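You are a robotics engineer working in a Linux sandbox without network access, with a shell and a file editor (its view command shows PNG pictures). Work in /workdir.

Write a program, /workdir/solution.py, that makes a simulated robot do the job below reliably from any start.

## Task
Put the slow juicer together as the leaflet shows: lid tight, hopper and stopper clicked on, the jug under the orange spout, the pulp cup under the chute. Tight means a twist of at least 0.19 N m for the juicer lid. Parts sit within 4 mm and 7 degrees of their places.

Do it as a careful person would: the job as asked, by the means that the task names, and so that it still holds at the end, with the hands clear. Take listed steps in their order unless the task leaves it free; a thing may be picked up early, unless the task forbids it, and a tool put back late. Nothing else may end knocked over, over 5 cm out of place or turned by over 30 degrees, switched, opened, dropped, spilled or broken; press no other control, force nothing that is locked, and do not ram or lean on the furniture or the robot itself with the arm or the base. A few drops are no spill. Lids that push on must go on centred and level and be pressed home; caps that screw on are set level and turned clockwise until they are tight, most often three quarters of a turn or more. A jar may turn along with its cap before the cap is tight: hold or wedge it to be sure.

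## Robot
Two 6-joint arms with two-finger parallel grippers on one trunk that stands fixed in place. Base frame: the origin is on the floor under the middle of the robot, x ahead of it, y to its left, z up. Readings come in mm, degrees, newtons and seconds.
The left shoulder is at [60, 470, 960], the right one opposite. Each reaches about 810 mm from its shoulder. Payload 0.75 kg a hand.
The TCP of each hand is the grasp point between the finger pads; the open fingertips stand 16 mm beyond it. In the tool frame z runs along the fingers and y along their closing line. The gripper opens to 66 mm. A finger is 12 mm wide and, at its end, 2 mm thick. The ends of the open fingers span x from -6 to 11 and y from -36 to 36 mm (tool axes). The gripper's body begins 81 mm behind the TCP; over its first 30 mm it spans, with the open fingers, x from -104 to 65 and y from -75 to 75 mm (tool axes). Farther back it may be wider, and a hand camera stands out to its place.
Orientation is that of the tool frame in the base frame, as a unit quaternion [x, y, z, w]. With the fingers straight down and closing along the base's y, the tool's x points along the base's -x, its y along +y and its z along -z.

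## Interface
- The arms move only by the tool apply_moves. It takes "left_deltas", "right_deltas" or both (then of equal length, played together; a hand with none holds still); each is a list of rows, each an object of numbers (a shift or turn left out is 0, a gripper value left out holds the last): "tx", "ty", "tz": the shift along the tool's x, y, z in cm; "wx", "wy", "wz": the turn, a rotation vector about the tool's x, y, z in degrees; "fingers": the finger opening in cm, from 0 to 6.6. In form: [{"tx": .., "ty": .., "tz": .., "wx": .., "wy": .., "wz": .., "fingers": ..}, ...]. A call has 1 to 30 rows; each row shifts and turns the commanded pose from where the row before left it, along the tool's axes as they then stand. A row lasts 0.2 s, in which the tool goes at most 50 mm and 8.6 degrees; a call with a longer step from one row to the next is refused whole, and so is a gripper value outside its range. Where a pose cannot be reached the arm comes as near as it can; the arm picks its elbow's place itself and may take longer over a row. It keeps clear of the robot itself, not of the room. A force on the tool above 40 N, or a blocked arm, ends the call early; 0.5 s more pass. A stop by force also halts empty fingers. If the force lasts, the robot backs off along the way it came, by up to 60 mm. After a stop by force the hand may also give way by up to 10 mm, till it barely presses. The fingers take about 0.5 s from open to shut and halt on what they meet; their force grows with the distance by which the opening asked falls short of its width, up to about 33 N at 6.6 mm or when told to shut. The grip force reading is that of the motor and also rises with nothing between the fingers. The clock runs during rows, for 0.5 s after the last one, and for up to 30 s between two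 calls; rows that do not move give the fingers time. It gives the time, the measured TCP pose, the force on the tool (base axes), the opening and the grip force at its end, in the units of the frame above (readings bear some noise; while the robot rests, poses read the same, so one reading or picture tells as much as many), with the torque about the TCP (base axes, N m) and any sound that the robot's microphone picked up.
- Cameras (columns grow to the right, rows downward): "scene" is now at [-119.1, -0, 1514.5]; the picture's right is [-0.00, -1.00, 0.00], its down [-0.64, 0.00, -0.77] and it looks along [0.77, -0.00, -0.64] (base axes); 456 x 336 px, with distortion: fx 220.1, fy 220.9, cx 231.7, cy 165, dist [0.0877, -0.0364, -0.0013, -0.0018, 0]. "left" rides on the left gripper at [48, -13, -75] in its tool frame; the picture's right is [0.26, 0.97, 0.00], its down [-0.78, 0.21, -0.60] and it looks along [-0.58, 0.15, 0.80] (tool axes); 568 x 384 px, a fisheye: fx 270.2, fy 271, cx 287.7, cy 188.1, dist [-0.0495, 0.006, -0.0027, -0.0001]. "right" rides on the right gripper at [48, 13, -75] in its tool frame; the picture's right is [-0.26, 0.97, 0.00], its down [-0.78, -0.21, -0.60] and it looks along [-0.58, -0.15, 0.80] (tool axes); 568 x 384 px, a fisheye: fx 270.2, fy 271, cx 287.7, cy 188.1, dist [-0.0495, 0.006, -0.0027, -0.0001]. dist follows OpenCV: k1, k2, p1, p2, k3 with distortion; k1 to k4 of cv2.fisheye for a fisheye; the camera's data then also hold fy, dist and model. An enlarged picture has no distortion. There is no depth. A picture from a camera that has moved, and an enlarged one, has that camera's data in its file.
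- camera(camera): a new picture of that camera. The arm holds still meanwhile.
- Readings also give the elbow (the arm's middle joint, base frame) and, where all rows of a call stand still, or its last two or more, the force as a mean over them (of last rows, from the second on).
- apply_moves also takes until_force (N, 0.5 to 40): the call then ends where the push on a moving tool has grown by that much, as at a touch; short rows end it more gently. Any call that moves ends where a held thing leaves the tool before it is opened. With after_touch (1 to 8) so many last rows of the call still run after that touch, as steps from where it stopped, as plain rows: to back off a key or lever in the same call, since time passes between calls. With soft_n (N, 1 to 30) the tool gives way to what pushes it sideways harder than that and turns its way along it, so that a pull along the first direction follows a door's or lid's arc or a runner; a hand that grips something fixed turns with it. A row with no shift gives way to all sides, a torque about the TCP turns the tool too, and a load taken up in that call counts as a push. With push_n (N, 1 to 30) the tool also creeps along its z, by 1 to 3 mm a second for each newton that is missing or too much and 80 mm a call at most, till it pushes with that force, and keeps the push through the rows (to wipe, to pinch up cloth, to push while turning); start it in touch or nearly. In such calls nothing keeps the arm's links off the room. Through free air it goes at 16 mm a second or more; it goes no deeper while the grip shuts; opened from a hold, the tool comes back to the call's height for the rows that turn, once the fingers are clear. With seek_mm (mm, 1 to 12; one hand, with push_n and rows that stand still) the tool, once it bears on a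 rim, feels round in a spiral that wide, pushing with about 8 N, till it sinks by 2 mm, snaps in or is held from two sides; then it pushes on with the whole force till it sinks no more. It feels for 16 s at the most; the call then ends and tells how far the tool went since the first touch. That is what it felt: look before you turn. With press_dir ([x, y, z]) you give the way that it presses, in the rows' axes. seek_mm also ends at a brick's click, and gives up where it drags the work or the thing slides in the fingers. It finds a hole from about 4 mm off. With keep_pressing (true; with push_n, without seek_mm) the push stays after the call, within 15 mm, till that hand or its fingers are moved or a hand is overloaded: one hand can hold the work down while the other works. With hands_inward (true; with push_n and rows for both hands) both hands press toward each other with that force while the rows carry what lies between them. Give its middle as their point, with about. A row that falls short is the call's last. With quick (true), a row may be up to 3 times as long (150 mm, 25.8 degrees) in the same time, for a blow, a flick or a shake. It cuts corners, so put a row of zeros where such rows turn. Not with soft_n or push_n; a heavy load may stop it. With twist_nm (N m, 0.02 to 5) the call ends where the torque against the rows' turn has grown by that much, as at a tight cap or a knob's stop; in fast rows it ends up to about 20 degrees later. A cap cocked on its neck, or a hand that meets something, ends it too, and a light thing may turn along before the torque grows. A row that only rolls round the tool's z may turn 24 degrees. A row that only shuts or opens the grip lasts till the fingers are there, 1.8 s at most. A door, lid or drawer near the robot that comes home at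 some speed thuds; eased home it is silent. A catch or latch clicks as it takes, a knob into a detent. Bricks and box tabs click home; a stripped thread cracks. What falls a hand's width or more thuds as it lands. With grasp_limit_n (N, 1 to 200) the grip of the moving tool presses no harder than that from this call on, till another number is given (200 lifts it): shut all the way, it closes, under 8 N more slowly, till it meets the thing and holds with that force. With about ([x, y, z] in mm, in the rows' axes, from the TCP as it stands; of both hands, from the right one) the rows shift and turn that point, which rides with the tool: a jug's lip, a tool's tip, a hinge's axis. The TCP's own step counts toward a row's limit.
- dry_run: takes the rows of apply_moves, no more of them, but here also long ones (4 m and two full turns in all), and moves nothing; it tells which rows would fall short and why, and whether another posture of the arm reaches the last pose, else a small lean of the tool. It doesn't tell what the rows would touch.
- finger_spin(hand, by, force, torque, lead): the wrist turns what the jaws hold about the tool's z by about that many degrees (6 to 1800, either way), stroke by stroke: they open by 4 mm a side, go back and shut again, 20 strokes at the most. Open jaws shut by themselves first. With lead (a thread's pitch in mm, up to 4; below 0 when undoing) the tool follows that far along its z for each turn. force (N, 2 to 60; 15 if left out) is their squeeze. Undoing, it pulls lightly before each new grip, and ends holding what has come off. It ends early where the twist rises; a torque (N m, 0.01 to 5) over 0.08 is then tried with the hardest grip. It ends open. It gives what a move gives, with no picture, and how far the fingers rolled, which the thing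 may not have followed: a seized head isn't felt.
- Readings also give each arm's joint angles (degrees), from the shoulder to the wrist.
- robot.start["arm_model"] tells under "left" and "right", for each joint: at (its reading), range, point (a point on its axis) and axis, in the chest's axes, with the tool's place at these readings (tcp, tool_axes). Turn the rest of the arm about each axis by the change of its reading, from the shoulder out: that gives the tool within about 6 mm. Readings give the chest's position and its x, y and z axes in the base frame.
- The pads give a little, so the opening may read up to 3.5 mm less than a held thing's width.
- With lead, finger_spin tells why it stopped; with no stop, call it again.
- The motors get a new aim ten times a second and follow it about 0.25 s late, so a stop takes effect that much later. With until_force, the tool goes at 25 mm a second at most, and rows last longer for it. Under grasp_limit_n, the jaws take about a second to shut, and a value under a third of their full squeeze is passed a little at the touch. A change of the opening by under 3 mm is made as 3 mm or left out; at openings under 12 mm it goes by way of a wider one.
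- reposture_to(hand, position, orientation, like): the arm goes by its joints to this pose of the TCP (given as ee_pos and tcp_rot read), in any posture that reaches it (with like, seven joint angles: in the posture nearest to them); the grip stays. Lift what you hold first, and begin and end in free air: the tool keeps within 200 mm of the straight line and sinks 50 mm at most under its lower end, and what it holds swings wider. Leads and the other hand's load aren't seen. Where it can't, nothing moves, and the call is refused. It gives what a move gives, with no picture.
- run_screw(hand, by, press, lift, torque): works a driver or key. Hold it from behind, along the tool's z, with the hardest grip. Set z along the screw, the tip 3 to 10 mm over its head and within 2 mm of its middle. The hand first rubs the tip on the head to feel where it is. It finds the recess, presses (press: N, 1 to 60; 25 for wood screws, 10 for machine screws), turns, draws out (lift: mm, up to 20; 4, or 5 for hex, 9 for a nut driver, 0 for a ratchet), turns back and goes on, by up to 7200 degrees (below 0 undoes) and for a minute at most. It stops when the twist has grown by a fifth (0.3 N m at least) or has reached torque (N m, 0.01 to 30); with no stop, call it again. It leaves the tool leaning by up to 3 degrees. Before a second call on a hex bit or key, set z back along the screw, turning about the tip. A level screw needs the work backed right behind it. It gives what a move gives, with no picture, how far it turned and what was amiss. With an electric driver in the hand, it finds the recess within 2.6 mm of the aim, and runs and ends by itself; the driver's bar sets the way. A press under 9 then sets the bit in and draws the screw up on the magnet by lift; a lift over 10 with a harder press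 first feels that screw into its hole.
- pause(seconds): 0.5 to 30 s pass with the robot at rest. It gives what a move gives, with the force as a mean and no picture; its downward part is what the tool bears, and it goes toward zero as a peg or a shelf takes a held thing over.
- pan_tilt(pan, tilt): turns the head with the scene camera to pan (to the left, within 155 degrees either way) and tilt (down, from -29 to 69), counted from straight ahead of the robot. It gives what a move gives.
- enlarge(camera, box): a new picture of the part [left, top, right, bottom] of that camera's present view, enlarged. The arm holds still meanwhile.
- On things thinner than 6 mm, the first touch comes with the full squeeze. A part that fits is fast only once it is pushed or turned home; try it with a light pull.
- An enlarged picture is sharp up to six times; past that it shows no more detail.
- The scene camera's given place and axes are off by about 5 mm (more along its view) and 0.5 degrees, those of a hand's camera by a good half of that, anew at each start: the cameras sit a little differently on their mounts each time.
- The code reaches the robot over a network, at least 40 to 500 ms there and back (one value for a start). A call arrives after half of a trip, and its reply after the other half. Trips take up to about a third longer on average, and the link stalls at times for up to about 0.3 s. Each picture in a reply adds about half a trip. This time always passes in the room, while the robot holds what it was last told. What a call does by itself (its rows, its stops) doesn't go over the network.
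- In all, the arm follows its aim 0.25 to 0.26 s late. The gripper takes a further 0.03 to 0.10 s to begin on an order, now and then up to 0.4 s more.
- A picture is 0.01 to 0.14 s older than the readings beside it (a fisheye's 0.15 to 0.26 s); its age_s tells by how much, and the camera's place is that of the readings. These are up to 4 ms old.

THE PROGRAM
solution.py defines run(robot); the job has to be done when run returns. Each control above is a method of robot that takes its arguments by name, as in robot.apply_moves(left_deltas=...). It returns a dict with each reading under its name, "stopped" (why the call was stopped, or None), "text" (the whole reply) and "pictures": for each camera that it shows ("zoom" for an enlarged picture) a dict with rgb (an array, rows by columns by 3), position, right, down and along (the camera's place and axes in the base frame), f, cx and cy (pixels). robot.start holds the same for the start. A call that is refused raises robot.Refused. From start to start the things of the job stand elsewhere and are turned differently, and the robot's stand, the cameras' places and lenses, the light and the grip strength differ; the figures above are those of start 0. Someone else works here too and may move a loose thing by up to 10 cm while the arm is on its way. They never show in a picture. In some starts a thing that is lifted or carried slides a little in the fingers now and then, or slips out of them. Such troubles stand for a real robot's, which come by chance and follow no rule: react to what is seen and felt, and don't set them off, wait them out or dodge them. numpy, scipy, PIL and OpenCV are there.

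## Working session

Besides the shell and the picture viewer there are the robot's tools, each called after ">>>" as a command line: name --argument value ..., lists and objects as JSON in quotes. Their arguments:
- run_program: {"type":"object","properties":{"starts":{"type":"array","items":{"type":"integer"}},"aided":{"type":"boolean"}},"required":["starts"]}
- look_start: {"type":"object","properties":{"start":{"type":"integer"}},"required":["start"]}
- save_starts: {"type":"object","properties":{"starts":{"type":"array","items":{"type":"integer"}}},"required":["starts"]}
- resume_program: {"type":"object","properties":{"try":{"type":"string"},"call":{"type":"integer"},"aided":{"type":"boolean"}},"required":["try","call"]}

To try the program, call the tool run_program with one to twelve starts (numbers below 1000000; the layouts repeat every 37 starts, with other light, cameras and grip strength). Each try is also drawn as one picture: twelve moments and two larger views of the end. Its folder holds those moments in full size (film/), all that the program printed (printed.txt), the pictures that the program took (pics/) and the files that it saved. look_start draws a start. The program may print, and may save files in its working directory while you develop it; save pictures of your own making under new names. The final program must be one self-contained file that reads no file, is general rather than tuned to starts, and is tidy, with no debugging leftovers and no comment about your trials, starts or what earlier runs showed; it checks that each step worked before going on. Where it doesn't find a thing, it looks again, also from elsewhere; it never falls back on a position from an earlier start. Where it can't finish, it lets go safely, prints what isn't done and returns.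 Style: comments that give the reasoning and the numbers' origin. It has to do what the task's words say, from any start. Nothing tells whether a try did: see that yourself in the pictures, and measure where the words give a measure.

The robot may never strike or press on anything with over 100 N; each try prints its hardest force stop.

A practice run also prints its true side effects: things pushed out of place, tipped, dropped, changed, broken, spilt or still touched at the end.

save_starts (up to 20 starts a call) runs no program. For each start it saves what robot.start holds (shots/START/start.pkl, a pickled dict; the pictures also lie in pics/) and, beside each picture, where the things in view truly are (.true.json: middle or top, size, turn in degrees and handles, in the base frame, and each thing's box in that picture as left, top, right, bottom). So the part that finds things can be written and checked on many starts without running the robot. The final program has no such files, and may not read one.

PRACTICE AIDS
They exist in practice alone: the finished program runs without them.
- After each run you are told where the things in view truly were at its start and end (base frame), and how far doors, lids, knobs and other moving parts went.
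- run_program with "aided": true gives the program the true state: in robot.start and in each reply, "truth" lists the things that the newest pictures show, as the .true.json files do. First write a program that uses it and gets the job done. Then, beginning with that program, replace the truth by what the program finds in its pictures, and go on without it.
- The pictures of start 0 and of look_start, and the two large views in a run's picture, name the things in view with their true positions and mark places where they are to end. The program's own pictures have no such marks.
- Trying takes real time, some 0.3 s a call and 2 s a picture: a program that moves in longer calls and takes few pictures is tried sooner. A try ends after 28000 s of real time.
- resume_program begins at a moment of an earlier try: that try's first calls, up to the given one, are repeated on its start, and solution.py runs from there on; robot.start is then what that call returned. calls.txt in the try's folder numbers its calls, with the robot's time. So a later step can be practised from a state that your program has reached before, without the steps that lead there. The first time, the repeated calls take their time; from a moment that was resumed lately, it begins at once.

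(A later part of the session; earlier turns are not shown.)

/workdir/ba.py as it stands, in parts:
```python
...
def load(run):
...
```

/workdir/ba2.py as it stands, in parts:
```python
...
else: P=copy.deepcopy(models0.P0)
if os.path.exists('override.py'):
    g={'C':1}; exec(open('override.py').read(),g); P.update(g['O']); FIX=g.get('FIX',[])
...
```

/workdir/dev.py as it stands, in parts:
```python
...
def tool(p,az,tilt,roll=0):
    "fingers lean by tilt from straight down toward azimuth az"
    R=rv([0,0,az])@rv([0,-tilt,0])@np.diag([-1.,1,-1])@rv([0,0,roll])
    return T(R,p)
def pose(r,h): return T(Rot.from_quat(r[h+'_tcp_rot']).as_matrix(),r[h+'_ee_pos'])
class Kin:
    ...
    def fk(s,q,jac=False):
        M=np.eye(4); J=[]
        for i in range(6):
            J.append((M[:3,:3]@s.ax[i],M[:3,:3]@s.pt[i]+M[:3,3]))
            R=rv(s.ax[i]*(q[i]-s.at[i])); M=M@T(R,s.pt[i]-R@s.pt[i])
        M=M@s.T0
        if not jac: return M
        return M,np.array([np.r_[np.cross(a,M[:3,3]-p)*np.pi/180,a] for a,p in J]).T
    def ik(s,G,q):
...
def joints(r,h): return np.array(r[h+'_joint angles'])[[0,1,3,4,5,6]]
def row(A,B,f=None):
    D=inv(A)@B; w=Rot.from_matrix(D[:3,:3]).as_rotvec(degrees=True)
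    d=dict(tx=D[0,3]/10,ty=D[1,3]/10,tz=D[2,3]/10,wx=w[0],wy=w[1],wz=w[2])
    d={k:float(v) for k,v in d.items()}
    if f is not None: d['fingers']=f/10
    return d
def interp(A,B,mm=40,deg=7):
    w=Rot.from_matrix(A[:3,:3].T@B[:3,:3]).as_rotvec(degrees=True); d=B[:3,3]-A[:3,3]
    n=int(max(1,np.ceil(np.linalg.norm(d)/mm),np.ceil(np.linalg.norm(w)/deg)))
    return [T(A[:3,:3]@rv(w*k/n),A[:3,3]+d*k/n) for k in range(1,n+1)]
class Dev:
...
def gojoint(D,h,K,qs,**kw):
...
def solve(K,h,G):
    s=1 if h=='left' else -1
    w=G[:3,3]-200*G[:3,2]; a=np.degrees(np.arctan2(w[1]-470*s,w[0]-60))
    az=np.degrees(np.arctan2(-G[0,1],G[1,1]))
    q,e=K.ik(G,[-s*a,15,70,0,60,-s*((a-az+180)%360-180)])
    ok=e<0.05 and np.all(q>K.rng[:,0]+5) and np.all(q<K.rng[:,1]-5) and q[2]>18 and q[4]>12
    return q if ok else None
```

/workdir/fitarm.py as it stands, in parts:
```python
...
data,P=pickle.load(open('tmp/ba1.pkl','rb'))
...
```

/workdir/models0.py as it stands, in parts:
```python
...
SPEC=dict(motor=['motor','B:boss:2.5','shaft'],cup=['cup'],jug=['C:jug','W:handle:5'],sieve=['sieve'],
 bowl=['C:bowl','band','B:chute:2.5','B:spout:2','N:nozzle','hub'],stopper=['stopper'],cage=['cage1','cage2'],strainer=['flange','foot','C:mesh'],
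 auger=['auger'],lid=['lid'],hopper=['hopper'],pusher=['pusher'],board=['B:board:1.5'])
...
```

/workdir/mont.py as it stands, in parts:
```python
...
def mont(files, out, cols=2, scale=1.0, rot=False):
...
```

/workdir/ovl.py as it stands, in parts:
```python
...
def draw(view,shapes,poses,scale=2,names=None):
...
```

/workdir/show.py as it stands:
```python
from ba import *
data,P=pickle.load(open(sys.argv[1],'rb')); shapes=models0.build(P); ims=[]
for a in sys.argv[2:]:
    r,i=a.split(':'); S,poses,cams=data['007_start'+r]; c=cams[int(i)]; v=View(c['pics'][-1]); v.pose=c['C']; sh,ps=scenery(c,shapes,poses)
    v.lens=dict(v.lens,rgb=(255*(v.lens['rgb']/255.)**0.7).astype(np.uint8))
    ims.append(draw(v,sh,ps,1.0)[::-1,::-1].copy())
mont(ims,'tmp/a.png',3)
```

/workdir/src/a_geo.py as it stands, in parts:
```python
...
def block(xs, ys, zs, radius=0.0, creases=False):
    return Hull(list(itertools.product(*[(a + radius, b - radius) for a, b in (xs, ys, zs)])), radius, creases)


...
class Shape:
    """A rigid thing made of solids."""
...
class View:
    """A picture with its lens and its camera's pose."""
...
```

```bash
cd /workdir
cat > solution.py <<'EOF'
import sys; sys.path.insert(0,'/workdir')
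from dev import *
def run(robot):
    D=Dev(robot); K={h:Kin(robot.start,h) for h in ('left','right')}; out=[]
    for h,s in (('left',1),('right',-1)):
        gojoint(D,h,K[h],[solve(K[h],h,tool((250,560*s,1080),10*s,10))])
    for Q in ({'left':[10,0,110,10,65,20],'right':[20,35,50,-10,70,20]},{'left':[45,20,75,-15,50,30],'right':[5,-15,125,20,55,-40]}):
        for h in Q:
            Q[h]=np.array(Q[h],float); print(K[h].fk(Q[h])[:3,3]); gojoint(D,h,K[h],[Q[h]])
        amp=np.array([.5,1,1,.7,.7,.7])
        for a in list(np.arange(0,3.1,.5))+list(np.arange(2.5,-3.1,-.5))+list(np.arange(-2.5,.1,.5))+[0.1,0.2,0.3,0.4,0.5,0.5,-3,-3,3,3,0]:
            G={h:K[h].fk(Q[h]+a*amp*[1,-1,1,1,1,1]) for h in Q}
            n=3 if max(len(interp(D.cmd[h],G[h],15,3)) for h in Q)>1 else 1
            rows={}
            for h in Q:
                q0=K[h].ik(D.cmd[h],Q[h])[0]; q1=K[h].ik(G[h],Q[h])[0]; P=[K[h].fk(q0+(q1-q0)*k/n) for k in range(n+1)]
                rows[h+'_deltas']=[row(a_,b_) for a_,b_ in zip(P,P[1:])]
            D.r=robot.apply_moves(**rows); D.cmd=dict(G)
            if D.r['stopped']: print(D.r['stopped'])
            out.append((a,{h:(K[h].ik(G[h],Q[h])[0],K[h].ik(pose(D.r,h),Q[h])[0],joints(D.r,h),np.r_[D.r[h+'_wrist_force'],D.r[h+'_torque']]) for h in Q}))
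    print(repr(D.r['left_ee_pos']),repr(D.r['left_tcp_rot']))
    pickle.dump(out,open('out.pkl','wb'))
EOF
```

```text
(no output)
```

>>> run_program --starts '[0,1]' --aided true

```text
start 0: the program ran to its end; ended at 81 s after 78 calls; force stops 0; side effects: none; picture: runs/008_start0/film.png
truly, at the start (base frame, mm): juice jug middle [424.0, -383.0, 803.0], turned -24.0 degrees; froth sieve middle [438.0, -194.0, 772.0], turned 168.0 degrees; pulp cup middle [479.0, 232.0, 807.0], turned 95.0 degrees; juicer bowl middle [604.0, -31.0, 796.0], turned -90.0 degrees; wiper cage middle [604.0, 165.0, 788.0], turned -90.0 degrees; juicer strainer middle [674.0, 332.0, 791.0], turned 53.0 degrees; juicer auger middle [520.0, 403.0, 782.0], turned -9.0 degrees; juicer pusher middle [430.0, 403.0, 795.0], turned 2.0 degrees; spout stopper middle [406.0, 227.0, 771.0], turned -106.0 degrees; juicer lid middle [590.0, -257.0, 794.0], turned -166.0 degrees; juicer hopper middle [642.0, -411.0, 782.0], turned -13.0 degrees; juicer motor middle [421.0, -30.0, 838.0], turned -90.0 degrees; long bamboo board middle [506.0, -30.0, 751.0], turned -90.0 degrees
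truly, at the end (base frame, mm): juice jug middle [424.0, -383.0, 803.0], turned -24.0 degrees; froth sieve middle [438.0, -194.0, 772.0], turned 168.0 degrees; pulp cup middle [479.0, 232.0, 807.0], turned 95.0 degrees; juicer bowl middle [604.0, -31.0, 796.0], turned -90.0 degrees; wiper cage middle [604.0, 165.0, 788.0], turned -90.0 degrees; juicer strainer middle [674.0, 332.0, 791.0], turned 53.0 degrees; juicer auger middle [520.0, 403.0, 782.0], turned -9.0 degrees; juicer pusher middle [430.0, 403.0, 795.0], turned 2.0 degrees; spout stopper middle [406.0, 227.0, 771.0], turned -106.0 degrees; juicer lid middle [590.0, -257.0, 794.0], turned -166.0 degrees; juicer hopper middle [642.0, -411.0, 782.0], turned -13.0 degrees; juicer motor middle [421.0, -30.0, 838.0], turned -90.0 degrees; long bamboo board middle [506.0, -30.0, 751.0], turned -90.0 degrees; juicer leaflet middle [821.0, -8.0, 878.0], turned -97.0 degrees
[408.85971493 376.68261544 961.01234369]
[ 638.57204682 -293.94851532 1019.53258653]
[ 492.7623508    93.33942931 1037.02168937]
[ 370.64431185 -386.43043404  978.91681622]
[488.7, 95.7, 1037.1] [0.172, 0.933, -0.086, 0.304]

start 1: the program ran to its end; ended at 88 s after 78 calls; force stops 0; side effects: none; picture: runs/008_start1/film.png
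truly, at the start (base frame, mm): juice jug middle [420.0, -268.0, 803.0], turned -113.0 degrees; froth sieve middle [424.0, -51.0, 772.0], turned 87.0 degrees; pulp cup middle [391.0, 450.0, 807.0], turned -90.0 degrees; juicer bowl middle [604.0, 119.0, 796.0], turned -90.0 degrees; wiper cage middle [604.0, 315.0, 788.0], turned -90.0 degrees; juicer strainer middle [604.0, 455.0, 791.0], turned -90.0 degrees; juicer auger middle [486.0, 490.0, 794.0], turned 32.0 degrees; juicer pusher middle [402.0, 366.0, 807.0], turned 73.0 degrees; spout stopper middle [376.0, 533.0, 759.0], turned 28.0 degrees; juicer lid middle [604.0, -95.0, 794.0], turned -90.0 degrees; juicer hopper middle [569.0, -258.0, 782.0], turned 144.0 degrees; juicer motor middle [421.0, 120.0, 838.0], turned -90.0 degrees; long bamboo board middle [506.0, 120.0, 751.0], turned -90.0 degrees
truly, at the end (base frame, mm): juice jug middle [420.0, -268.0, 803.0], turned -113.0 degrees; froth sieve middle [424.0, -51.0, 772.0], turned 87.0 degrees; pulp cup middle [391.0, 450.0, 807.0], turned -90.0 degrees; juicer bowl middle [604.0, 119.0, 796.0], turned -90.0 degrees; wiper cage middle [604.0, 315.0, 788.0], turned -90.0 degrees; juicer strainer middle [604.0, 455.0, 791.0], turned -90.0 degrees; juicer auger middle [486.0, 490.0, 794.0], turned 32.0 degrees; juicer pusher middle [402.0, 366.0, 807.0], turned 73.0 degrees; spout stopper middle [376.0, 533.0, 759.0], turned 28.0 degrees; juicer lid middle [604.0, -95.0, 794.0], turned -90.0 degrees; juicer hopper middle [569.0, -258.0, 782.0], turned 144.0 degrees; juicer motor middle [421.0, 120.0, 838.0], turned -90.0 degrees; long bamboo board middle [506.0, 120.0, 751.0], turned -90.0 degrees; juicer leaflet middle [812.0, 160.0, 878.0],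 turned -90.0 degrees; green towel middle [761.0, -418.0, 766.0], its own corners [[801.0, -507.0, 746.0], [726.0, -505.0, 749.0], [671.0, -476.0, 748.0], [799.0, -342.0, 747.0]], 21% lying open
[409.01504079 376.53284935 961.23770667]
[ 638.65651676 -294.13033746 1019.86525584]
[ 492.8070382    93.1436334  1037.23404514]
[ 370.82974328 -386.59173659  979.18105147]
[489.1, 94.2, 1035.7] [0.175, 0.932, -0.082, 0.305]
```

```bash
cd /workdir && python3 -c "
import pickle,numpy as np
np.set_printoptions(precision=2,suppress=True,linewidth=200,floatmode='fixed',sign=' ')
for s,h in ((0,'left'),(1,'right')):
  o=pickle.load(open(f'runs/008_start{s}/out.pkl','rb'))
  print(s,h)
  for a,d in o[:36] if s else o:
    qc,qr,qj,f=d[h]; print('%5.1f'%a,qr,qr-qc,f.round(1))
"
```

```text
0 left
  0.0 [  9.82  -0.49 110.76  10.60  64.92  19.74] [-0.18 -0.49  0.76  0.60 -0.08 -0.26] [-6.60  1.50 -0.40  0.10  0.20 -0.10]
  0.5 [  9.98  -0.38 110.65  10.92  65.17  19.80] [-0.27  0.12  0.15  0.57 -0.18 -0.55] [-1.10  1.40 -1.00  0.10 -0.30  0.00]
  1.0 [ 10.24  -0.47 110.98  11.02  65.33  20.12] [-0.26  0.53 -0.02  0.32 -0.37 -0.58] [ 9.10 -1.50  0.60  0.00 -0.30 -0.00]
  1.5 [ 10.57  -0.53 111.29  11.13  65.91  20.80] [-0.18  0.97 -0.21  0.08 -0.14 -0.25] [10.80 -2.20 -0.80  0.00 -0.30  0.00]
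  2.0 [ 10.90  -0.94 111.64  11.74  66.34  21.06] [-0.10  1.06 -0.36  0.34 -0.06 -0.34] [ 8.80 -2.10 -0.40  0.00 -0.30  0.00]
  2.5 [ 11.05  -1.31 112.03  12.37  66.71  21.24] [-0.20  1.19 -0.47  0.62 -0.04 -0.51] [ 9.70 -3.10  0.10  0.10 -0.30  0.00]
  3.0 [ 11.17  -1.84 112.48  12.47  67.21  21.39] [-0.33  1.16 -0.52  0.37  0.11 -0.71] [ 9.90 -1.80  0.50  0.00 -0.20 -0.00]
  2.5 [ 11.20  -1.88 112.55  12.47  67.18  21.41] [-0.05  0.62  0.05  0.72  0.43 -0.34] [-1.00 -0.60 -3.70  0.00 -0.30  0.10]
  2.0 [ 11.00  -1.96 112.60  12.24  66.83  21.26] [-0.00  0.04  0.60  0.84  0.43 -0.14] [-6.10  0.70 -2.80  0.00  0.30  0.00]
  1.5 [ 10.91  -1.82 111.97  11.71  66.51  21.26] [ 0.16 -0.32  0.47  0.66  0.46  0.21] [-8.90  1.60 -2.40 -0.00  0.30 -0.00]
  1.0 [ 10.56  -1.33 111.38  11.47  66.21  20.40] [ 0.06 -0.33  0.38  0.77  0.51 -0.30] [-8.00  0.80 -0.70 -0.00  0.30 -0.00]
  0.5 [ 10.28  -1.03 111.20  11.11  65.64  20.18] [ 0.03 -0.53  0.70  0.76  0.29 -0.17] [-8.90  0.40 -1.70 -0.00  0.30  0.00]
  0.0 [  9.72  -0.56 110.62  11.06  65.51  19.65] [-0.28 -0.56  0.62  1.06  0.51 -0.35] [-10.00   1.80  -0.90  -0.00   0.30   0.00]
 -0.5 [   9.51    0.11  109.83   10.75   65.31   18.98] [-0.24 -0.39  0.33  1.10  0.66 -0.67] [-8.70  0.40 -0.40 -0.10  0.30 -0.10]
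 -1.0 [   9.42    0.73  109.28   10.16   64.93   18.95] [-0.08 -0.27  0.28  0.86  0.63 -0.35] [-9.70  1.00 -2.30 -0.00  0.00  0.00]
 -1.5 [   9.25    0.92  109.04    9.82   64.61   18.77] [-0.00 -0.58  0.54  0.87  0.66 -0.18] [-9.40  0.90 -1.80 -0.00  0.30 -0.00]
 -2.0 [   8.99    1.53  108.57    9.54   64.24   18.46] [-0.01 -0.47  0.57  0.94  0.64 -0.14] [-10.10   0.10  -1.60  -0.00   0.30   0.00]
 -2.5 [   8.78    1.97  107.98    8.94   63.99   18.14] [ 0.03 -0.53  0.48  0.69  0.74 -0.11] [-8.50  0.60 -1.10 -0.00  0.20 -0.00]
 -3.0 [   8.54    2.29  107.86    8.73   63.28   18.04] [ 0.04 -0.71  0.86  0.83  0.38  0.14] [-9.90  1.50 -0.50 -0.00  0.30  0.00]
 -2.5 [   8.53    2.36  107.67    8.99   63.46   18.05] [-0.22 -0.14  0.17  0.74  0.21 -0.20] [-6.30  0.10 -2.50  0.10 -0.30  0.00]
 -2.0 [   8.67    2.27  107.81    9.22   63.34   18.09] [-0.33  0.27 -0.19  0.62 -0.26 -0.50] [ 6.00 -0.70  2.20  0.00 -0.30  0.00]
 -1.5 [   9.08    2.36  108.23    9.48   63.89   18.41] [-0.17  0.86 -0.27  0.53 -0.06 -0.54] [ 8.60 -1.40  0.80  0.00 -0.30  0.00]
 -1.0 [   9.52    2.29  108.49    9.49   64.40   19.32] [ 0.02  1.29 -0.51  0.19  0.10  0.02] [10.60 -1.50  0.10  0.00 -0.30 -0.00]
 -0.5 [   9.55    1.71  109.13   10.24   64.75   19.30] [-0.20  1.21 -0.37  0.59  0.10 -0.35] [10.40 -1.60 -0.10  0.00 -0.30  0.00]
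  0.0 [   9.80    1.27  109.52   10.42   65.08   19.40] [-0.20  1.27 -0.48  0.42  0.08 -0.60] [10.70 -1.20  0.40  0.10 -0.30  0.00]
  0.1 [   9.93    1.08  109.71   10.41   65.06   19.53] [-0.12  1.18 -0.39  0.34 -0.01 -0.54] [10.20 -0.80 -0.70 -0.00 -0.30 -0.00]
  0.2 [   9.94    1.04  109.79   10.42   65.02   19.53] [-0.16  1.24 -0.41  0.28 -0.12 -0.60] [ 9.80 -1.30  0.50  0.00 -0.20  0.00]
  0.3 [   9.98    0.85  110.05   10.87   65.17   19.65] [-0.17  1.15 -0.25  0.66 -0.04 -0.56] [10.70 -1.70 -1.00  0.00 -0.20  0.00]
  0.4 [   9.97    0.80  110.06   10.87   65.22   19.65] [-0.23  1.20 -0.34  0.59 -0.06 -0.63] [10.70 -1.60 -0.30 -0.00 -0.20 -0.00]
  0.5 [   9.98    0.75  110.09   10.87   65.23   19.66] [-0.27  1.25 -0.41  0.52 -0.12 -0.69] [ 9.60 -1.80 -0.70 -0.00 -0.20  0.00]
  0.5 [   9.99    0.70  110.16   10.87   65.22   19.66] [-0.26  1.20 -0.34  0.52 -0.13 -0.69] [10.00 -1.60 -0.50 -0.00 -0.20  0.00]
 -3.0 [   8.44    2.36  107.83    8.86   63.15   17.51] [-0.06 -0.64  0.83  0.96  0.25 -0.39] [-9.70  0.90 -2.00 -0.00  0.30  0.00]
 -3.0 [   8.28    2.59  107.66    8.88   63.11   17.34] [-0.22 -0.41  0.66  0.98  0.21 -0.56] [-9.10  0.80 -1.40 -0.00  0.30  0.00]
  3.0 [ 11.26  -1.87 112.65  12.60  67.00  21.62] [-0.24  1.13 -0.35  0.50 -0.10 -0.48] [10.10 -1.70 -0.60  0.00 -0.30  0.00]
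  3.0 [ 11.25  -1.88 112.67  12.62  67.10  21.73] [-0.25  1.12 -0.33  0.52 -0.00 -0.37] [ 8.50 -1.00 -0.70  0.00 -0.30  0.00]
  0.0 [  9.90  -0.42 110.62  10.83  65.41  19.55] [-0.10 -0.42  0.62  0.83  0.41 -0.45] [-9.50  1.50 -1.50  0.00  0.30 -0.00]
  0.0 [ 44.89  19.41  75.44 -14.88  50.44  30.08] [-0.11 -0.59  0.44  0.12  0.44  0.08] [-8.10  8.30 -2.30  0.10  0.10  0.00]
  0.5 [ 45.05  19.44  75.43 -14.70  50.40  30.18] [-0.20 -0.06 -0.07 -0.05  0.05 -0.17] [-0.30  0.60  1.10  0.00 -0.10 -0.10]
  1.0 [ 45.28  19.44  75.76 -14.24  50.48  30.29] [-0.22  0.44 -0.24  0.06 -0.22 -0.41] [ 5.90 -5.60  2.60 -0.10 -0.20 -0.10]
  1.5 [ 45.52  19.38  76.05 -13.59  51.26  30.49] [-0.23  0.88 -0.45  0.36  0.21 -0.56] [ 6.10 -6.10  1.60 -0.20 -0.20 -0.10]
  2.0 [ 45.92  19.39  76.51 -13.55  51.68  31.41] [-0.08  1.39 -0.49  0.05  0.28  0.01] [ 7.90 -6.80  0.20 -0.10 -0.20 -0.10]
  2.5 [ 45.97  19.10  77.29 -12.97  51.65  31.55] [-0.28  1.60 -0.22  0.28 -0.10 -0.20] [ 10.70 -10.50   2.00   0.10   0.00  -0.00]
  3.0 [ 46.24  18.49  77.85 -12.59  51.97  31.76] [-0.26  1.49 -0.15  0.31 -0.12 -0.34] [ 10.20 -10.30   1.50  -0.10  -0.30  -0.00]
  2.5 [ 46.28  18.48  77.81 -12.91  52.10  31.91] [ 0.03  0.98  0.31  0.34  0.35  0.16] [-4.60  3.70 -6.50 -0.20 -0.10 -0.00]
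  2.0 [ 45.99  18.45  77.43 -12.96  51.93  31.11] [-0.01  0.45  0.43  0.64  0.53 -0.29] [-6.40  5.30 -3.90  0.20  0.20  0.10]
  1.5 [ 45.86  18.46  76.98 -13.50  51.40  31.03] [ 0.11 -0.04  0.48  0.45  0.35 -0.02] [-7.50  6.40 -3.60  0.20  0.20  0.00]
  1.0 [ 45.62  18.60  76.43 -13.97  51.11  31.06] [ 0.12 -0.40  0.43  0.33  0.41  0.36] [-9.70  8.90 -3.70  0.10  0.20  0.10]
  0.5 [ 45.24  19.17  75.73 -13.96  50.92  30.04] [-0.01 -0.33  0.23  0.69  0.57 -0.31] [-10.00   8.30  -3.60   0.20   0.20   0.10]
  0.0 [ 45.09  19.75  75.19 -14.56  50.60  29.92] [ 0.09 -0.25  0.19  0.44  0.60 -0.08] [-9.80  9.10 -4.70  0.10  0.10  0.00]
 -0.5 [ 44.77  20.22  74.83 -14.75  50.20  29.73] [ 0.02 -0.28  0.33  0.60  0.55  0.08] [-9.40  8.00 -3.00  0.10  0.20  0.10]
 -1.0 [ 44.48  20.62  74.54 -15.27  49.25  29.23] [-0.02 -0.38  0.54  0.43 -0.05 -0.07] [-11.10   9.00  -3.50  -0.10  -0.00  -0.00]
 -1.5 [ 44.30  21.15  73.85 -15.67  49.45  29.05] [ 0.05 -0.35  0.35  0.38  0.50  0.10] [-9.60  9.20 -3.50  0.10  0.20  0.10]
 -2.0 [ 43.96  21.66  73.41 -15.55  49.12  28.22] [-0.04 -0.34  0.41  0.85  0.52 -0.38] [-8.60  6.90 -2.30  0.20  0.30  0.10]
 -2.5 [ 43.85  22.25  72.72 -16.21  48.89  28.24] [ 0.10 -0.25  0.22  0.54  0.64 -0.01] [-10.70  10.10  -4.10  -0.00   0.10   0.00]
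 -3.0 [ 43.78  22.61  72.54 -17.04  48.51  28.08] [ 0.28 -0.39  0.54  0.06  0.61  0.18] [-10.00   9.10  -3.80   0.20   0.20   0.10]
 -2.5 [ 43.77  22.69  72.38 -16.40  48.28  28.19] [ 0.02  0.19 -0.12  0.35  0.03 -0.06] [-2.20  0.90 -0.40 -0.10 -0.20 -0.00]
 -2.0 [ 43.80  22.69  72.67 -16.11  48.42  28.15] [-0.20  0.69 -0.33  0.29 -0.18 -0.45] [ 7.50 -5.10  3.40 -0.10 -0.20 -0.10]
 -1.5 [ 44.25  22.68  73.10 -16.18  49.09  29.12] [ 0.00  1.18 -0.40 -0.13  0.14  0.17] [ 8.70 -8.30  3.10  0.10  0.00 -0.00]
 -1.0 [ 44.34  22.65  73.26 -15.68  49.41  29.01] [-0.16  1.65 -0.74  0.02  0.11 -0.29] [10.50 -8.80  1.60 -0.10 -0.20 -0.10]
 -0.5 [ 44.52  22.20  74.20 -15.21  49.44  29.33] [-0.23  1.70 -0.30  0.14 -0.21 -0.32] [ 11.60 -10.90   0.70  -0.10  -0.20  -0.10]
  0.0 [ 44.69  21.69  74.60 -14.50  49.97  29.40] [-0.31  1.69 -0.40  0.50 -0.03 -0.60] [10.90 -9.90  1.60 -0.20 -0.20 -0.10]
  0.1 [ 44.78  21.51  74.82 -14.57  49.95  29.52] [-0.27  1.61 -0.28  0.36 -0.12 -0.55] [ 11.70 -10.70   2.20  -0.20  -0.20  -0.10]
  0.2 [ 44.84  21.41  75.07 -14.55  49.90  29.59] [-0.26  1.61 -0.13  0.31 -0.24 -0.55] [ 12.40 -10.60   1.60  -0.00  -0.00  -0.10]
  0.3 [ 44.88  21.14  75.34 -14.37  49.96  29.58] [-0.27  1.44  0.04  0.42 -0.25 -0.63] [ 11.70 -10.80   1.80  -0.10   0.00  -0.00]
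  0.4 [ 44.96  21.15  75.26 -14.30  50.07  29.83] [-0.24  1.55 -0.14  0.42 -0.21 -0.45] [10.70 -9.90  0.20 -0.00 -0.20 -0.10]
  0.5 [ 44.91  21.06  75.39 -14.12  49.94  29.62] [-0.34  1.56 -0.11  0.53 -0.41 -0.73] [10.00 -9.90  0.30 -0.10 -0.20 -0.10]
  0.5 [ 44.91  21.03  75.42 -14.12  49.94  29.62] [-0.34  1.53 -0.08  0.53 -0.41 -0.73] [ 9.80 -8.30  0.30 -0.20 -0.10 -0.10]
 -3.0 [ 43.66  22.66  72.46 -16.59  48.39  28.28] [ 0.16 -0.34  0.46  0.51  0.49  0.38] [-10.30   8.40  -3.70   0.20   0.30   0.10]
 -3.0 [ 43.65  22.70  72.36 -16.57  48.45  28.25] [ 0.15 -0.30  0.36  0.53  0.55  0.35] [-10.00   9.60  -2.50   0.20   0.30   0.10]
  3.0 [ 46.23  18.55  77.61 -13.04  52.05  31.91] [-0.27  1.55 -0.39 -0.14 -0.05 -0.19] [ 10.60 -10.50   1.60  -0.10  -0.20  -0.10]
  3.0 [ 46.28  18.53  77.64 -13.12  52.21  32.09] [-0.22  1.53 -0.36 -0.22  0.11 -0.01] [ 10.20 -10.40   1.40  -0.20  -0.20  -0.10]
  0.0 [ 45.00  19.39  75.62 -14.42  50.59  29.79] [ 0.00 -0.61  0.62  0.58  0.59 -0.21] [-9.30  8.70 -3.30  0.20  0.20  0.10]
1 right
  0.0 [ 19.83  34.73  50.69 -10.08  70.16  19.99] [-0.17 -0.27  0.69 -0.08  0.16 -0.01] [-16.60  -6.30  -4.30  -0.10   0.30  -0.00]
  0.5 [ 20.23  34.78  50.55 -10.16  70.29  20.49] [-0.02  0.28  0.05 -0.51 -0.06  0.14] [-4.20 -1.80 -0.80  0.10 -0.20  0.10]
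  1.0 [20.47 34.75 50.65 -9.63 70.56 20.65] [-0.03  0.75 -0.35 -0.33 -0.14 -0.05] [10.00  3.60  3.70  0.00 -0.30  0.10]
  1.5 [20.72 34.82 51.58 -9.35 70.70 20.93] [-0.03  1.32  0.08 -0.40 -0.35 -0.12] [16.30  6.00  4.60 -0.00 -0.10  0.00]
  2.0 [21.07 34.76 51.72 -9.31 71.12 21.25] [ 0.07  1.77 -0.28 -0.71 -0.28 -0.15] [12.60  5.10  1.80  0.10 -0.40  0.10]
  2.5 [21.35 34.81 51.80 -9.00 71.75 22.03] [ 0.10  2.31 -0.70 -0.75 -0.00  0.28] [20.40  7.30  3.50  0.10 -0.30  0.10]
  3.0 [21.61 33.87 53.19 -8.64 71.67 22.51] [ 0.11  1.87  0.18 -0.74 -0.43  0.41] [20.50  7.50  3.90 -0.10  0.10 -0.00]
  2.5 [21.48 33.78 52.77 -8.53 71.89 22.19] [ 0.23  1.29  0.27 -0.28  0.14  0.44] [-8.70 -3.40 -6.90  0.20 -0.30  0.00]
  2.0 [21.35 33.72 52.11 -8.79 71.83 21.58] [ 0.35  0.72  0.11 -0.19  0.43  0.18] [-13.30  -5.10  -7.30   0.20  -0.30   0.00]
  1.5 [20.96 33.76 51.78 -8.88 71.14 21.24] [ 0.21  0.26  0.27  0.07  0.09  0.19] [ 7.60  3.30  4.50 -0.00  0.30 -0.10]
  1.0 [20.72 33.77 51.46 -9.41 71.02 20.94] [ 0.22 -0.23  0.46 -0.11  0.32  0.24] [-12.90  -4.90  -3.20  -0.00   0.30  -0.00]
  0.5 [20.53 34.58 50.22 -9.79 71.07 20.63] [ 0.28  0.08 -0.28 -0.14  0.72  0.28] [-12.20  -5.10  -3.30   0.10   0.10  -0.00]
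  0.0 [ 20.33  35.03  49.76 -10.09  70.95  20.36] [ 0.33  0.03 -0.24 -0.09  0.95  0.36] [-19.00  -6.50  -6.30   0.10  -0.00   0.00]
 -0.5 [ 20.02  35.24  49.75 -10.41  70.24  20.17] [ 0.27 -0.26  0.25 -0.06  0.59  0.52] [-13.60  -4.20  -2.00  -0.00   0.30  -0.10]
 -1.0 [ 19.72  35.52  49.64 -10.77  69.41  19.43] [ 0.22 -0.48  0.64 -0.07  0.11  0.13] [-11.50  -3.20  -2.80  -0.00   0.30  -0.00]
 -1.5 [ 19.43  36.40  48.75 -11.05  69.51  19.05] [ 0.18 -0.10  0.25 -0.00  0.56  0.10] [-19.40  -6.70  -4.40   0.10   0.10  -0.00]
 -2.0 [ 19.23  36.77  48.47 -11.48  69.05  18.97] [ 0.23 -0.22  0.47 -0.08  0.45  0.37] [-18.90  -6.80  -4.80  -0.00   0.30  -0.10]
 -2.5 [ 18.80  37.34  47.93 -11.46  68.72  17.97] [ 0.05 -0.16  0.42  0.29  0.48 -0.28] [-19.50  -6.40  -5.00  -0.00   0.30  -0.00]
 -3.0 [ 18.60  37.88  47.31 -11.95  68.21  17.90] [ 0.10 -0.12  0.31  0.15  0.31 -0.00] [-20.10  -6.00  -5.40   0.10   0.00  -0.00]
 -2.5 [ 18.68  38.01  47.10 -12.11  68.20  17.87] [-0.07  0.51 -0.41 -0.36 -0.04 -0.38] [ 0.00 -0.50  0.00  0.00 -0.30  0.10]
 -2.0 [ 18.98  38.01  47.13 -11.84  68.75  18.67] [-0.02  1.01 -0.87 -0.44  0.15  0.07] [10.90  4.30  2.80  0.00 -0.40  0.10]
 -1.5 [ 19.16  38.14  47.99 -11.39  69.12  18.96] [-0.09  1.64 -0.51 -0.34  0.17  0.01] [ 8.50  2.60 -0.10 -0.00 -0.30  0.10]
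 -1.0 [ 19.44  38.00  48.28 -11.42  69.62  19.21] [-0.06  2.00 -0.72 -0.72  0.32 -0.09] [ 8.70  4.00  0.00  0.00 -0.30  0.10]
 -0.5 [ 19.74  37.75  49.10 -10.96  69.79  19.60] [-0.01  2.25 -0.40 -0.61  0.14 -0.05] [22.20  8.10  5.20 -0.20  0.20 -0.00]
  0.0 [ 20.01  37.23  49.74 -10.42  70.11  19.78] [ 0.01  2.23 -0.26 -0.42  0.11 -0.22] [ 6.70  2.80 -1.60  0.00 -0.30  0.10]
  0.1 [ 20.16  37.32  49.55 -10.38  70.45  19.87] [ 0.11  2.42 -0.55 -0.45  0.38 -0.20] [ 9.40  3.40 -1.10  0.10 -0.30  0.10]
  0.2 [ 20.17  37.31  49.51 -10.38  70.50  19.88] [ 0.07  2.51 -0.69 -0.52  0.36 -0.26] [ 9.00  3.40 -3.20  0.10 -0.30  0.00]
  0.3 [ 20.27  36.85  50.12 -10.35  70.34  20.11] [ 0.12  2.15 -0.18 -0.56  0.13 -0.09] [21.30  8.00  4.30 -0.10  0.10  0.00]
  0.4 [20.22 37.05 49.72 -9.85 70.74 19.94] [ 0.02  2.45 -0.68 -0.13  0.46 -0.33] [12.50  4.20 -0.90  0.00 -0.20  0.00]
  0.5 [20.24 36.65 50.12 -9.88 70.76 20.09] [-0.01  2.15 -0.38 -0.23  0.41 -0.26] [21.50  7.20  5.50 -0.10  0.20 -0.00]
  0.5 [20.25 36.57 50.24 -9.89 70.72 20.10] [ 0.00  2.07 -0.26 -0.24  0.37 -0.25] [21.80  7.70  4.10 -0.10  0.20 -0.00]
 -3.0 [ 18.72  37.63  47.76 -12.27  68.12  18.21] [ 0.22 -0.37  0.76 -0.17  0.23  0.31] [-19.90  -6.40  -5.90   0.10  -0.10   0.00]
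 -3.0 [ 18.67  37.75  47.57 -12.31  67.93  18.06] [ 0.17 -0.25  0.57 -0.21  0.04  0.16] [-17.90  -5.70  -5.50   0.20  -0.20   0.10]
  3.0 [21.38 33.94 52.86 -8.44 71.85 22.23] [-0.12  1.94 -0.14 -0.54 -0.25  0.13] [19.00  7.40  2.70  0.00 -0.30  0.00]
  3.0 [21.39 33.75 53.28 -8.38 71.72 22.14] [-0.11  1.75  0.27 -0.48 -0.37  0.04] [18.80  7.00  3.70  0.00 -0.20  0.10]
  0.0 [ 20.23  34.87  50.39 -10.06  70.83  20.31] [ 0.23 -0.13  0.39 -0.06  0.83  0.31] [-18.90  -6.90  -5.00   0.00   0.30  -0.00]
```

```bash
cd /workdir
cat > tmp/grip.py <<'EOF'
import sys; sys.path.insert(0,'/workdir')
from ba import *
data,P=pickle.load(open('tmp/ba1.pkl','rb'))
D=pickle.load(open('runs/007_start0/log.pkl','rb')); S,poses,cams=data['007_start0']
sc=cams[0]; dC=sc['C']@inv(View(sc['pics'][0]).pose)
ims=[]
HAND=Shape(block((-32,32),(-76,76),(-112,-81)),block((-32,32),(-32,32),(-215,-81)),block((-104,-20),(-28,28),(-135,-81)),block((20,68),(-12,38),(-110,-62)))
for l in D['log']:
    if l['cam']=='scene' and l['tag'].startswith('grip'):
        v=View(l['pic']); v.pose=dC@v.pose; K=dev.Kin(S,'left'); q=K.ik(dev.pose(l['r'],'left'),dev.joints(l['r'],'left'))[0]
        H=K.fk(q+[.2,-.1,0,.1,-.4,1.6]); g=l['r']['left_finger_gap']
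        sh=dict(b=HAND,f1=FING[1],f2=FING[-1]); ps=dict(b=H,f1=H@pose(p=(0,g/2,0)),f2=H@pose(p=(0,-g/2,0)))
        v.lens=dict(v.lens,rgb=(255*(v.lens['rgb']/255.)**0.5).astype(np.uint8))
        ims.append(draw(v,sh,ps,1.1))
print(len(ims)); mont(ims[:9],'tmp/a.png',3)
EOF
python3 tmp/grip.py
```

```text
14
```

View /workdir/tmp/a.png

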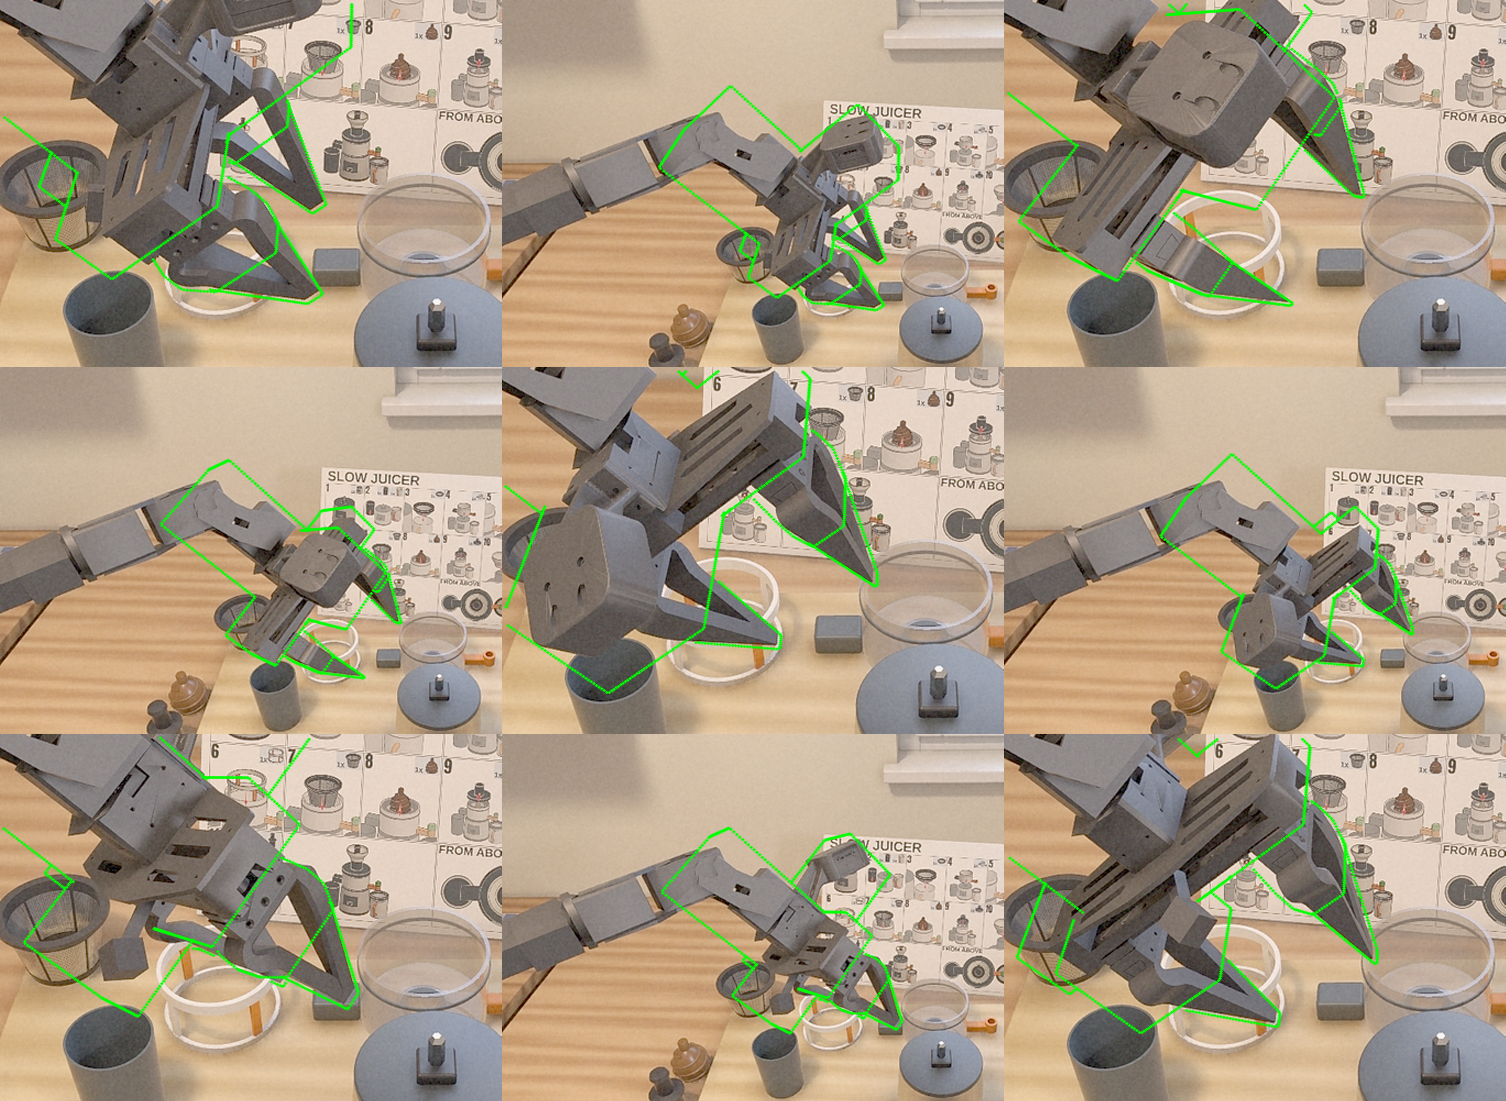

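```bash
cd /workdir && python3 - <<'EOF'
import re
s=open('models0.py').read()
s=s.replace("cage=['cage1','cage2']","cage=['cage1','cage2','B:w1:0.5','B:w2:0.5','B:p1:0.5','B:p2:0.5']")
open('models0.py','w').write(s)
open('override.py','w').write('''
O=dict(w1=[(51,-4,8),(54.5,4,50)],w2=[(-54.5,-4,8),(-51,4,50)],p1=[(-3,51,8),(3,54,50)],p2=[(-3,-54,8),(3,-51,50)],
 motor=[(0,0),(64.5,0),(67.5,3),(68,13.4,C),(62,117,C),(62,122.5),(60.5,124),(0,124)],
 pusher=[(0,0),(17.9,0),(19.5,1.5),(19.5,51),(27,51),(27,55,C),(12,58,C),(12,92),(15,94.5),(14.8,98),(12.9,101,C),(0,101)],
 hopper=[(26.3,0),(29.2,0),(29.2,13.1),(33.4,15.2),(47.1,38),(47.2,50,C),(43.9,50,C),(44,39),(30,17,C),(21.3,17,C),(21.3,14),(26.3,14)],
 lid=[(62,0),(64,0),(64.2,14.6),(62.5,16.5,C),(24.1,17,C),(24.1,74,C),(20.4,74,C),(20.4,14),(62,14)])
''')
EOF
time python3 ba2.py tmp/ba1.pkl tmp/ba2.pkl 3 2.5 2 1.5 1.2 1 1 | tail -32; python3 show.py tmp/ba2.pkl 1:16 1:19 0:16 1:4 0:5 1:43
```

```text
chute=[(-15.3,59.6,0.4),(15.4,103.5,23.1)],
spout=[(-7.6,-95.8,0.1),(7.8,-59.5,15.3)],
nozzle_at=[(0.0,-105.0,0.0)],
board=[(-169.7,-399.8,2.5),(169.9,399.8,11.2)],
hub=[(16.3,0.0),(19.6,0.0),(21.9,7.8,C),(15.8,7.0)],
motor=[(0.0,0.0),(62.6,0.0),(67.8,4.5),(68.1,15.1,C),(61.9,117.1,C),(61.7,123.3),(61.1,124.4),(0.0,124.0)],
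shaft=[(0.0,130.0),(6.0,130.0),(6.1,157.3),(2.8,162.0,C),(0.0,162.0)],
cup=[(0.0,0.0),(30.9,0.0),(32.9,1.5),(35.9,100.3,C),(33.8,100.5,C),(30.0,3.0),(0.0,3.0)],
jug=[(0.0,0.0),(36.7,0.0,C),(40.0,92.1,C),(37.9,92.1,C),(34.0,3.0),(0.0,3.0)],
handle=[(-41.0,0.0,76.4),(-57.3,0.0,75.9),(-61.6,0.0,73.4),(-65.3,0.0,67.2),(-64.6,0.0,34.3),(-62.1,0.0,27.3),(-56.7,0.0,23.0),(-39.2,0.0,20.6)],
sieve=[(0.0,0.0),(14.9,0.0),(26.5,8.9),(34.0,21.0),(42.3,20.3),(42.3,29.2,C),(32.4,29.8,C),(32.4,20.3,C),(26.0,9.0),(15.0,2.0),(0.0,2.0)],
bowl=[(16.3,0.0),(59.5,0.0,C),(60.1,77.8,C),(56.3,77.9,C),(57.0,6.0),(15.8,7.0)],
band=[(59.9,59.8),(61.0,60.2),(61.2,63.0),(59.7,63.6)],
nozzle=[(6.0,0.0),(11.0,0.0),(11.4,21.1,C),(7.0,21.8,C)],
stopper=[(0.0,0.0),(4.5,0.0),(7.1,2.2),(5.9,10.0),(12.0,11.9),(11.9,25.9),(10.6,28.2,C),(0.0,28.0)],
cage1=[(50.4,49.7),(54.8,50.4),(54.9,61.6,C),(50.3,62.1,C)],
cage2=[(50.4,0.0),(54.3,0.0),(54.6,7.4,C),(50.3,7.9,C)],
flange=[(44.4,55.1),(48.3,58.1),(48.0,64.0),(54.4,63.2),(54.6,67.8),(45.8,68.0,C)],
foot=[(33.1,0.0),(35.8,0.0),(36.7,7.2),(36.2,7.8)],
mesh=[(34.8,7.1),(36.6,8.4),(47.0,57.9),(45.5,58.0)],
auger=[(0.0,0.0),(29.6,0.0),(31.5,19.8),(26.2,39.7),(19.3,51.2),(8.2,59.9),(8.5,72.5),(6.9,75.4,C),(0.0,75.0)],
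lid=[(62.0,0.0),(64.1,0.0),(64.3,14.4),(62.5,16.6,C),(24.8,18.9,C),(24.2,74.0,C),(20.5,74.0,C),(20.4,14.0),(62.0,14.0)],
hopper=[(26.4,0.0),(29.2,0.0),(29.4,13.1),(33.2,15.0),(47.1,37.8),(47.2,50.0,C),(43.9,50.0,C),(44.0,39.0),(30.5,16.8,C),(21.3,16.9,C),(21.4,14.0),(26.3,14.0)],
pusher=[(0.0,0.0),(17.4,0.0),(19.9,2.1),(19.3,51.0),(26.6,52.1),(26.9,56.4,C),(12.9,59.7,C),(12.0,91.9),(14.9,94.9),(13.9,97.7),(12.9,101.0,C),(0.0,101.0)],
w1=[(51.1,-3.7,7.1),(54.0,4.1,50.0)],
w2=[(-54.6,-4.4,7.1),(-51.1,3.9,50.0)],
p1=[(-2.9,51.9,7.5),(2.6,53.9,50.0)],
p2=[(-2.2,-54.2,6.9),(2.7,-51.7,50.0)],
{'jug': [0.1, 0.3, 0.1], 'sieve': [-0.1, 0.0, 0.0], 'cup': [0.0, -0.0, 0.0], 'bowl': [0.3, 0.1, -0.0], 'cage': [0.3, 0.1, 0.0], 'strainer': [0.2, 0.0, 0.0], 'auger': [-0.0, 0.0, -0.0], 'pusher': [-0.1, -0.0, 0.0], 'stopper': [-0.5, -0.1, -0.0], 'lid': [0.1, -0.1, -0.0], 'hopper': [-0.1, -0.1, 0.0], 'motor': [0.2, 0.2, -0.0], 'board': [0.0, -0.0, -0.0]}
scene [18.82  4.7  13.67 -0.14  1.07 -0.21]
{'jug': [0.6, 0.3, 0.1], 'sieve': [-0.1, 0.0, 0.0], 'cup': [0.0, -0.0, 0.0], 'bowl': [0.2, -0.0, 0.0], 'cage': [0.1, 0.0, 0.0], 'strainer': [0.1, 0.0, -0.0], 'auger': [-0.1, 0.1, -0.0], 'pusher': [-0.1, 0.1, 0.0], 'stopper': [-0.0, 0.0, 0.0], 'lid': [0.0, -0.1, 0.0], 'hopper': [-0.0, -0.2, 0.0], 'motor': [0.1, -0.1, -0.0], 'board': [0.0, 0.0, -0.0]}
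scene [-10.26  -4.24   0.63   0.29  -0.66  -0.07]
real	2m13.426s
user	3m47.762s
sys	0m1.010s
```

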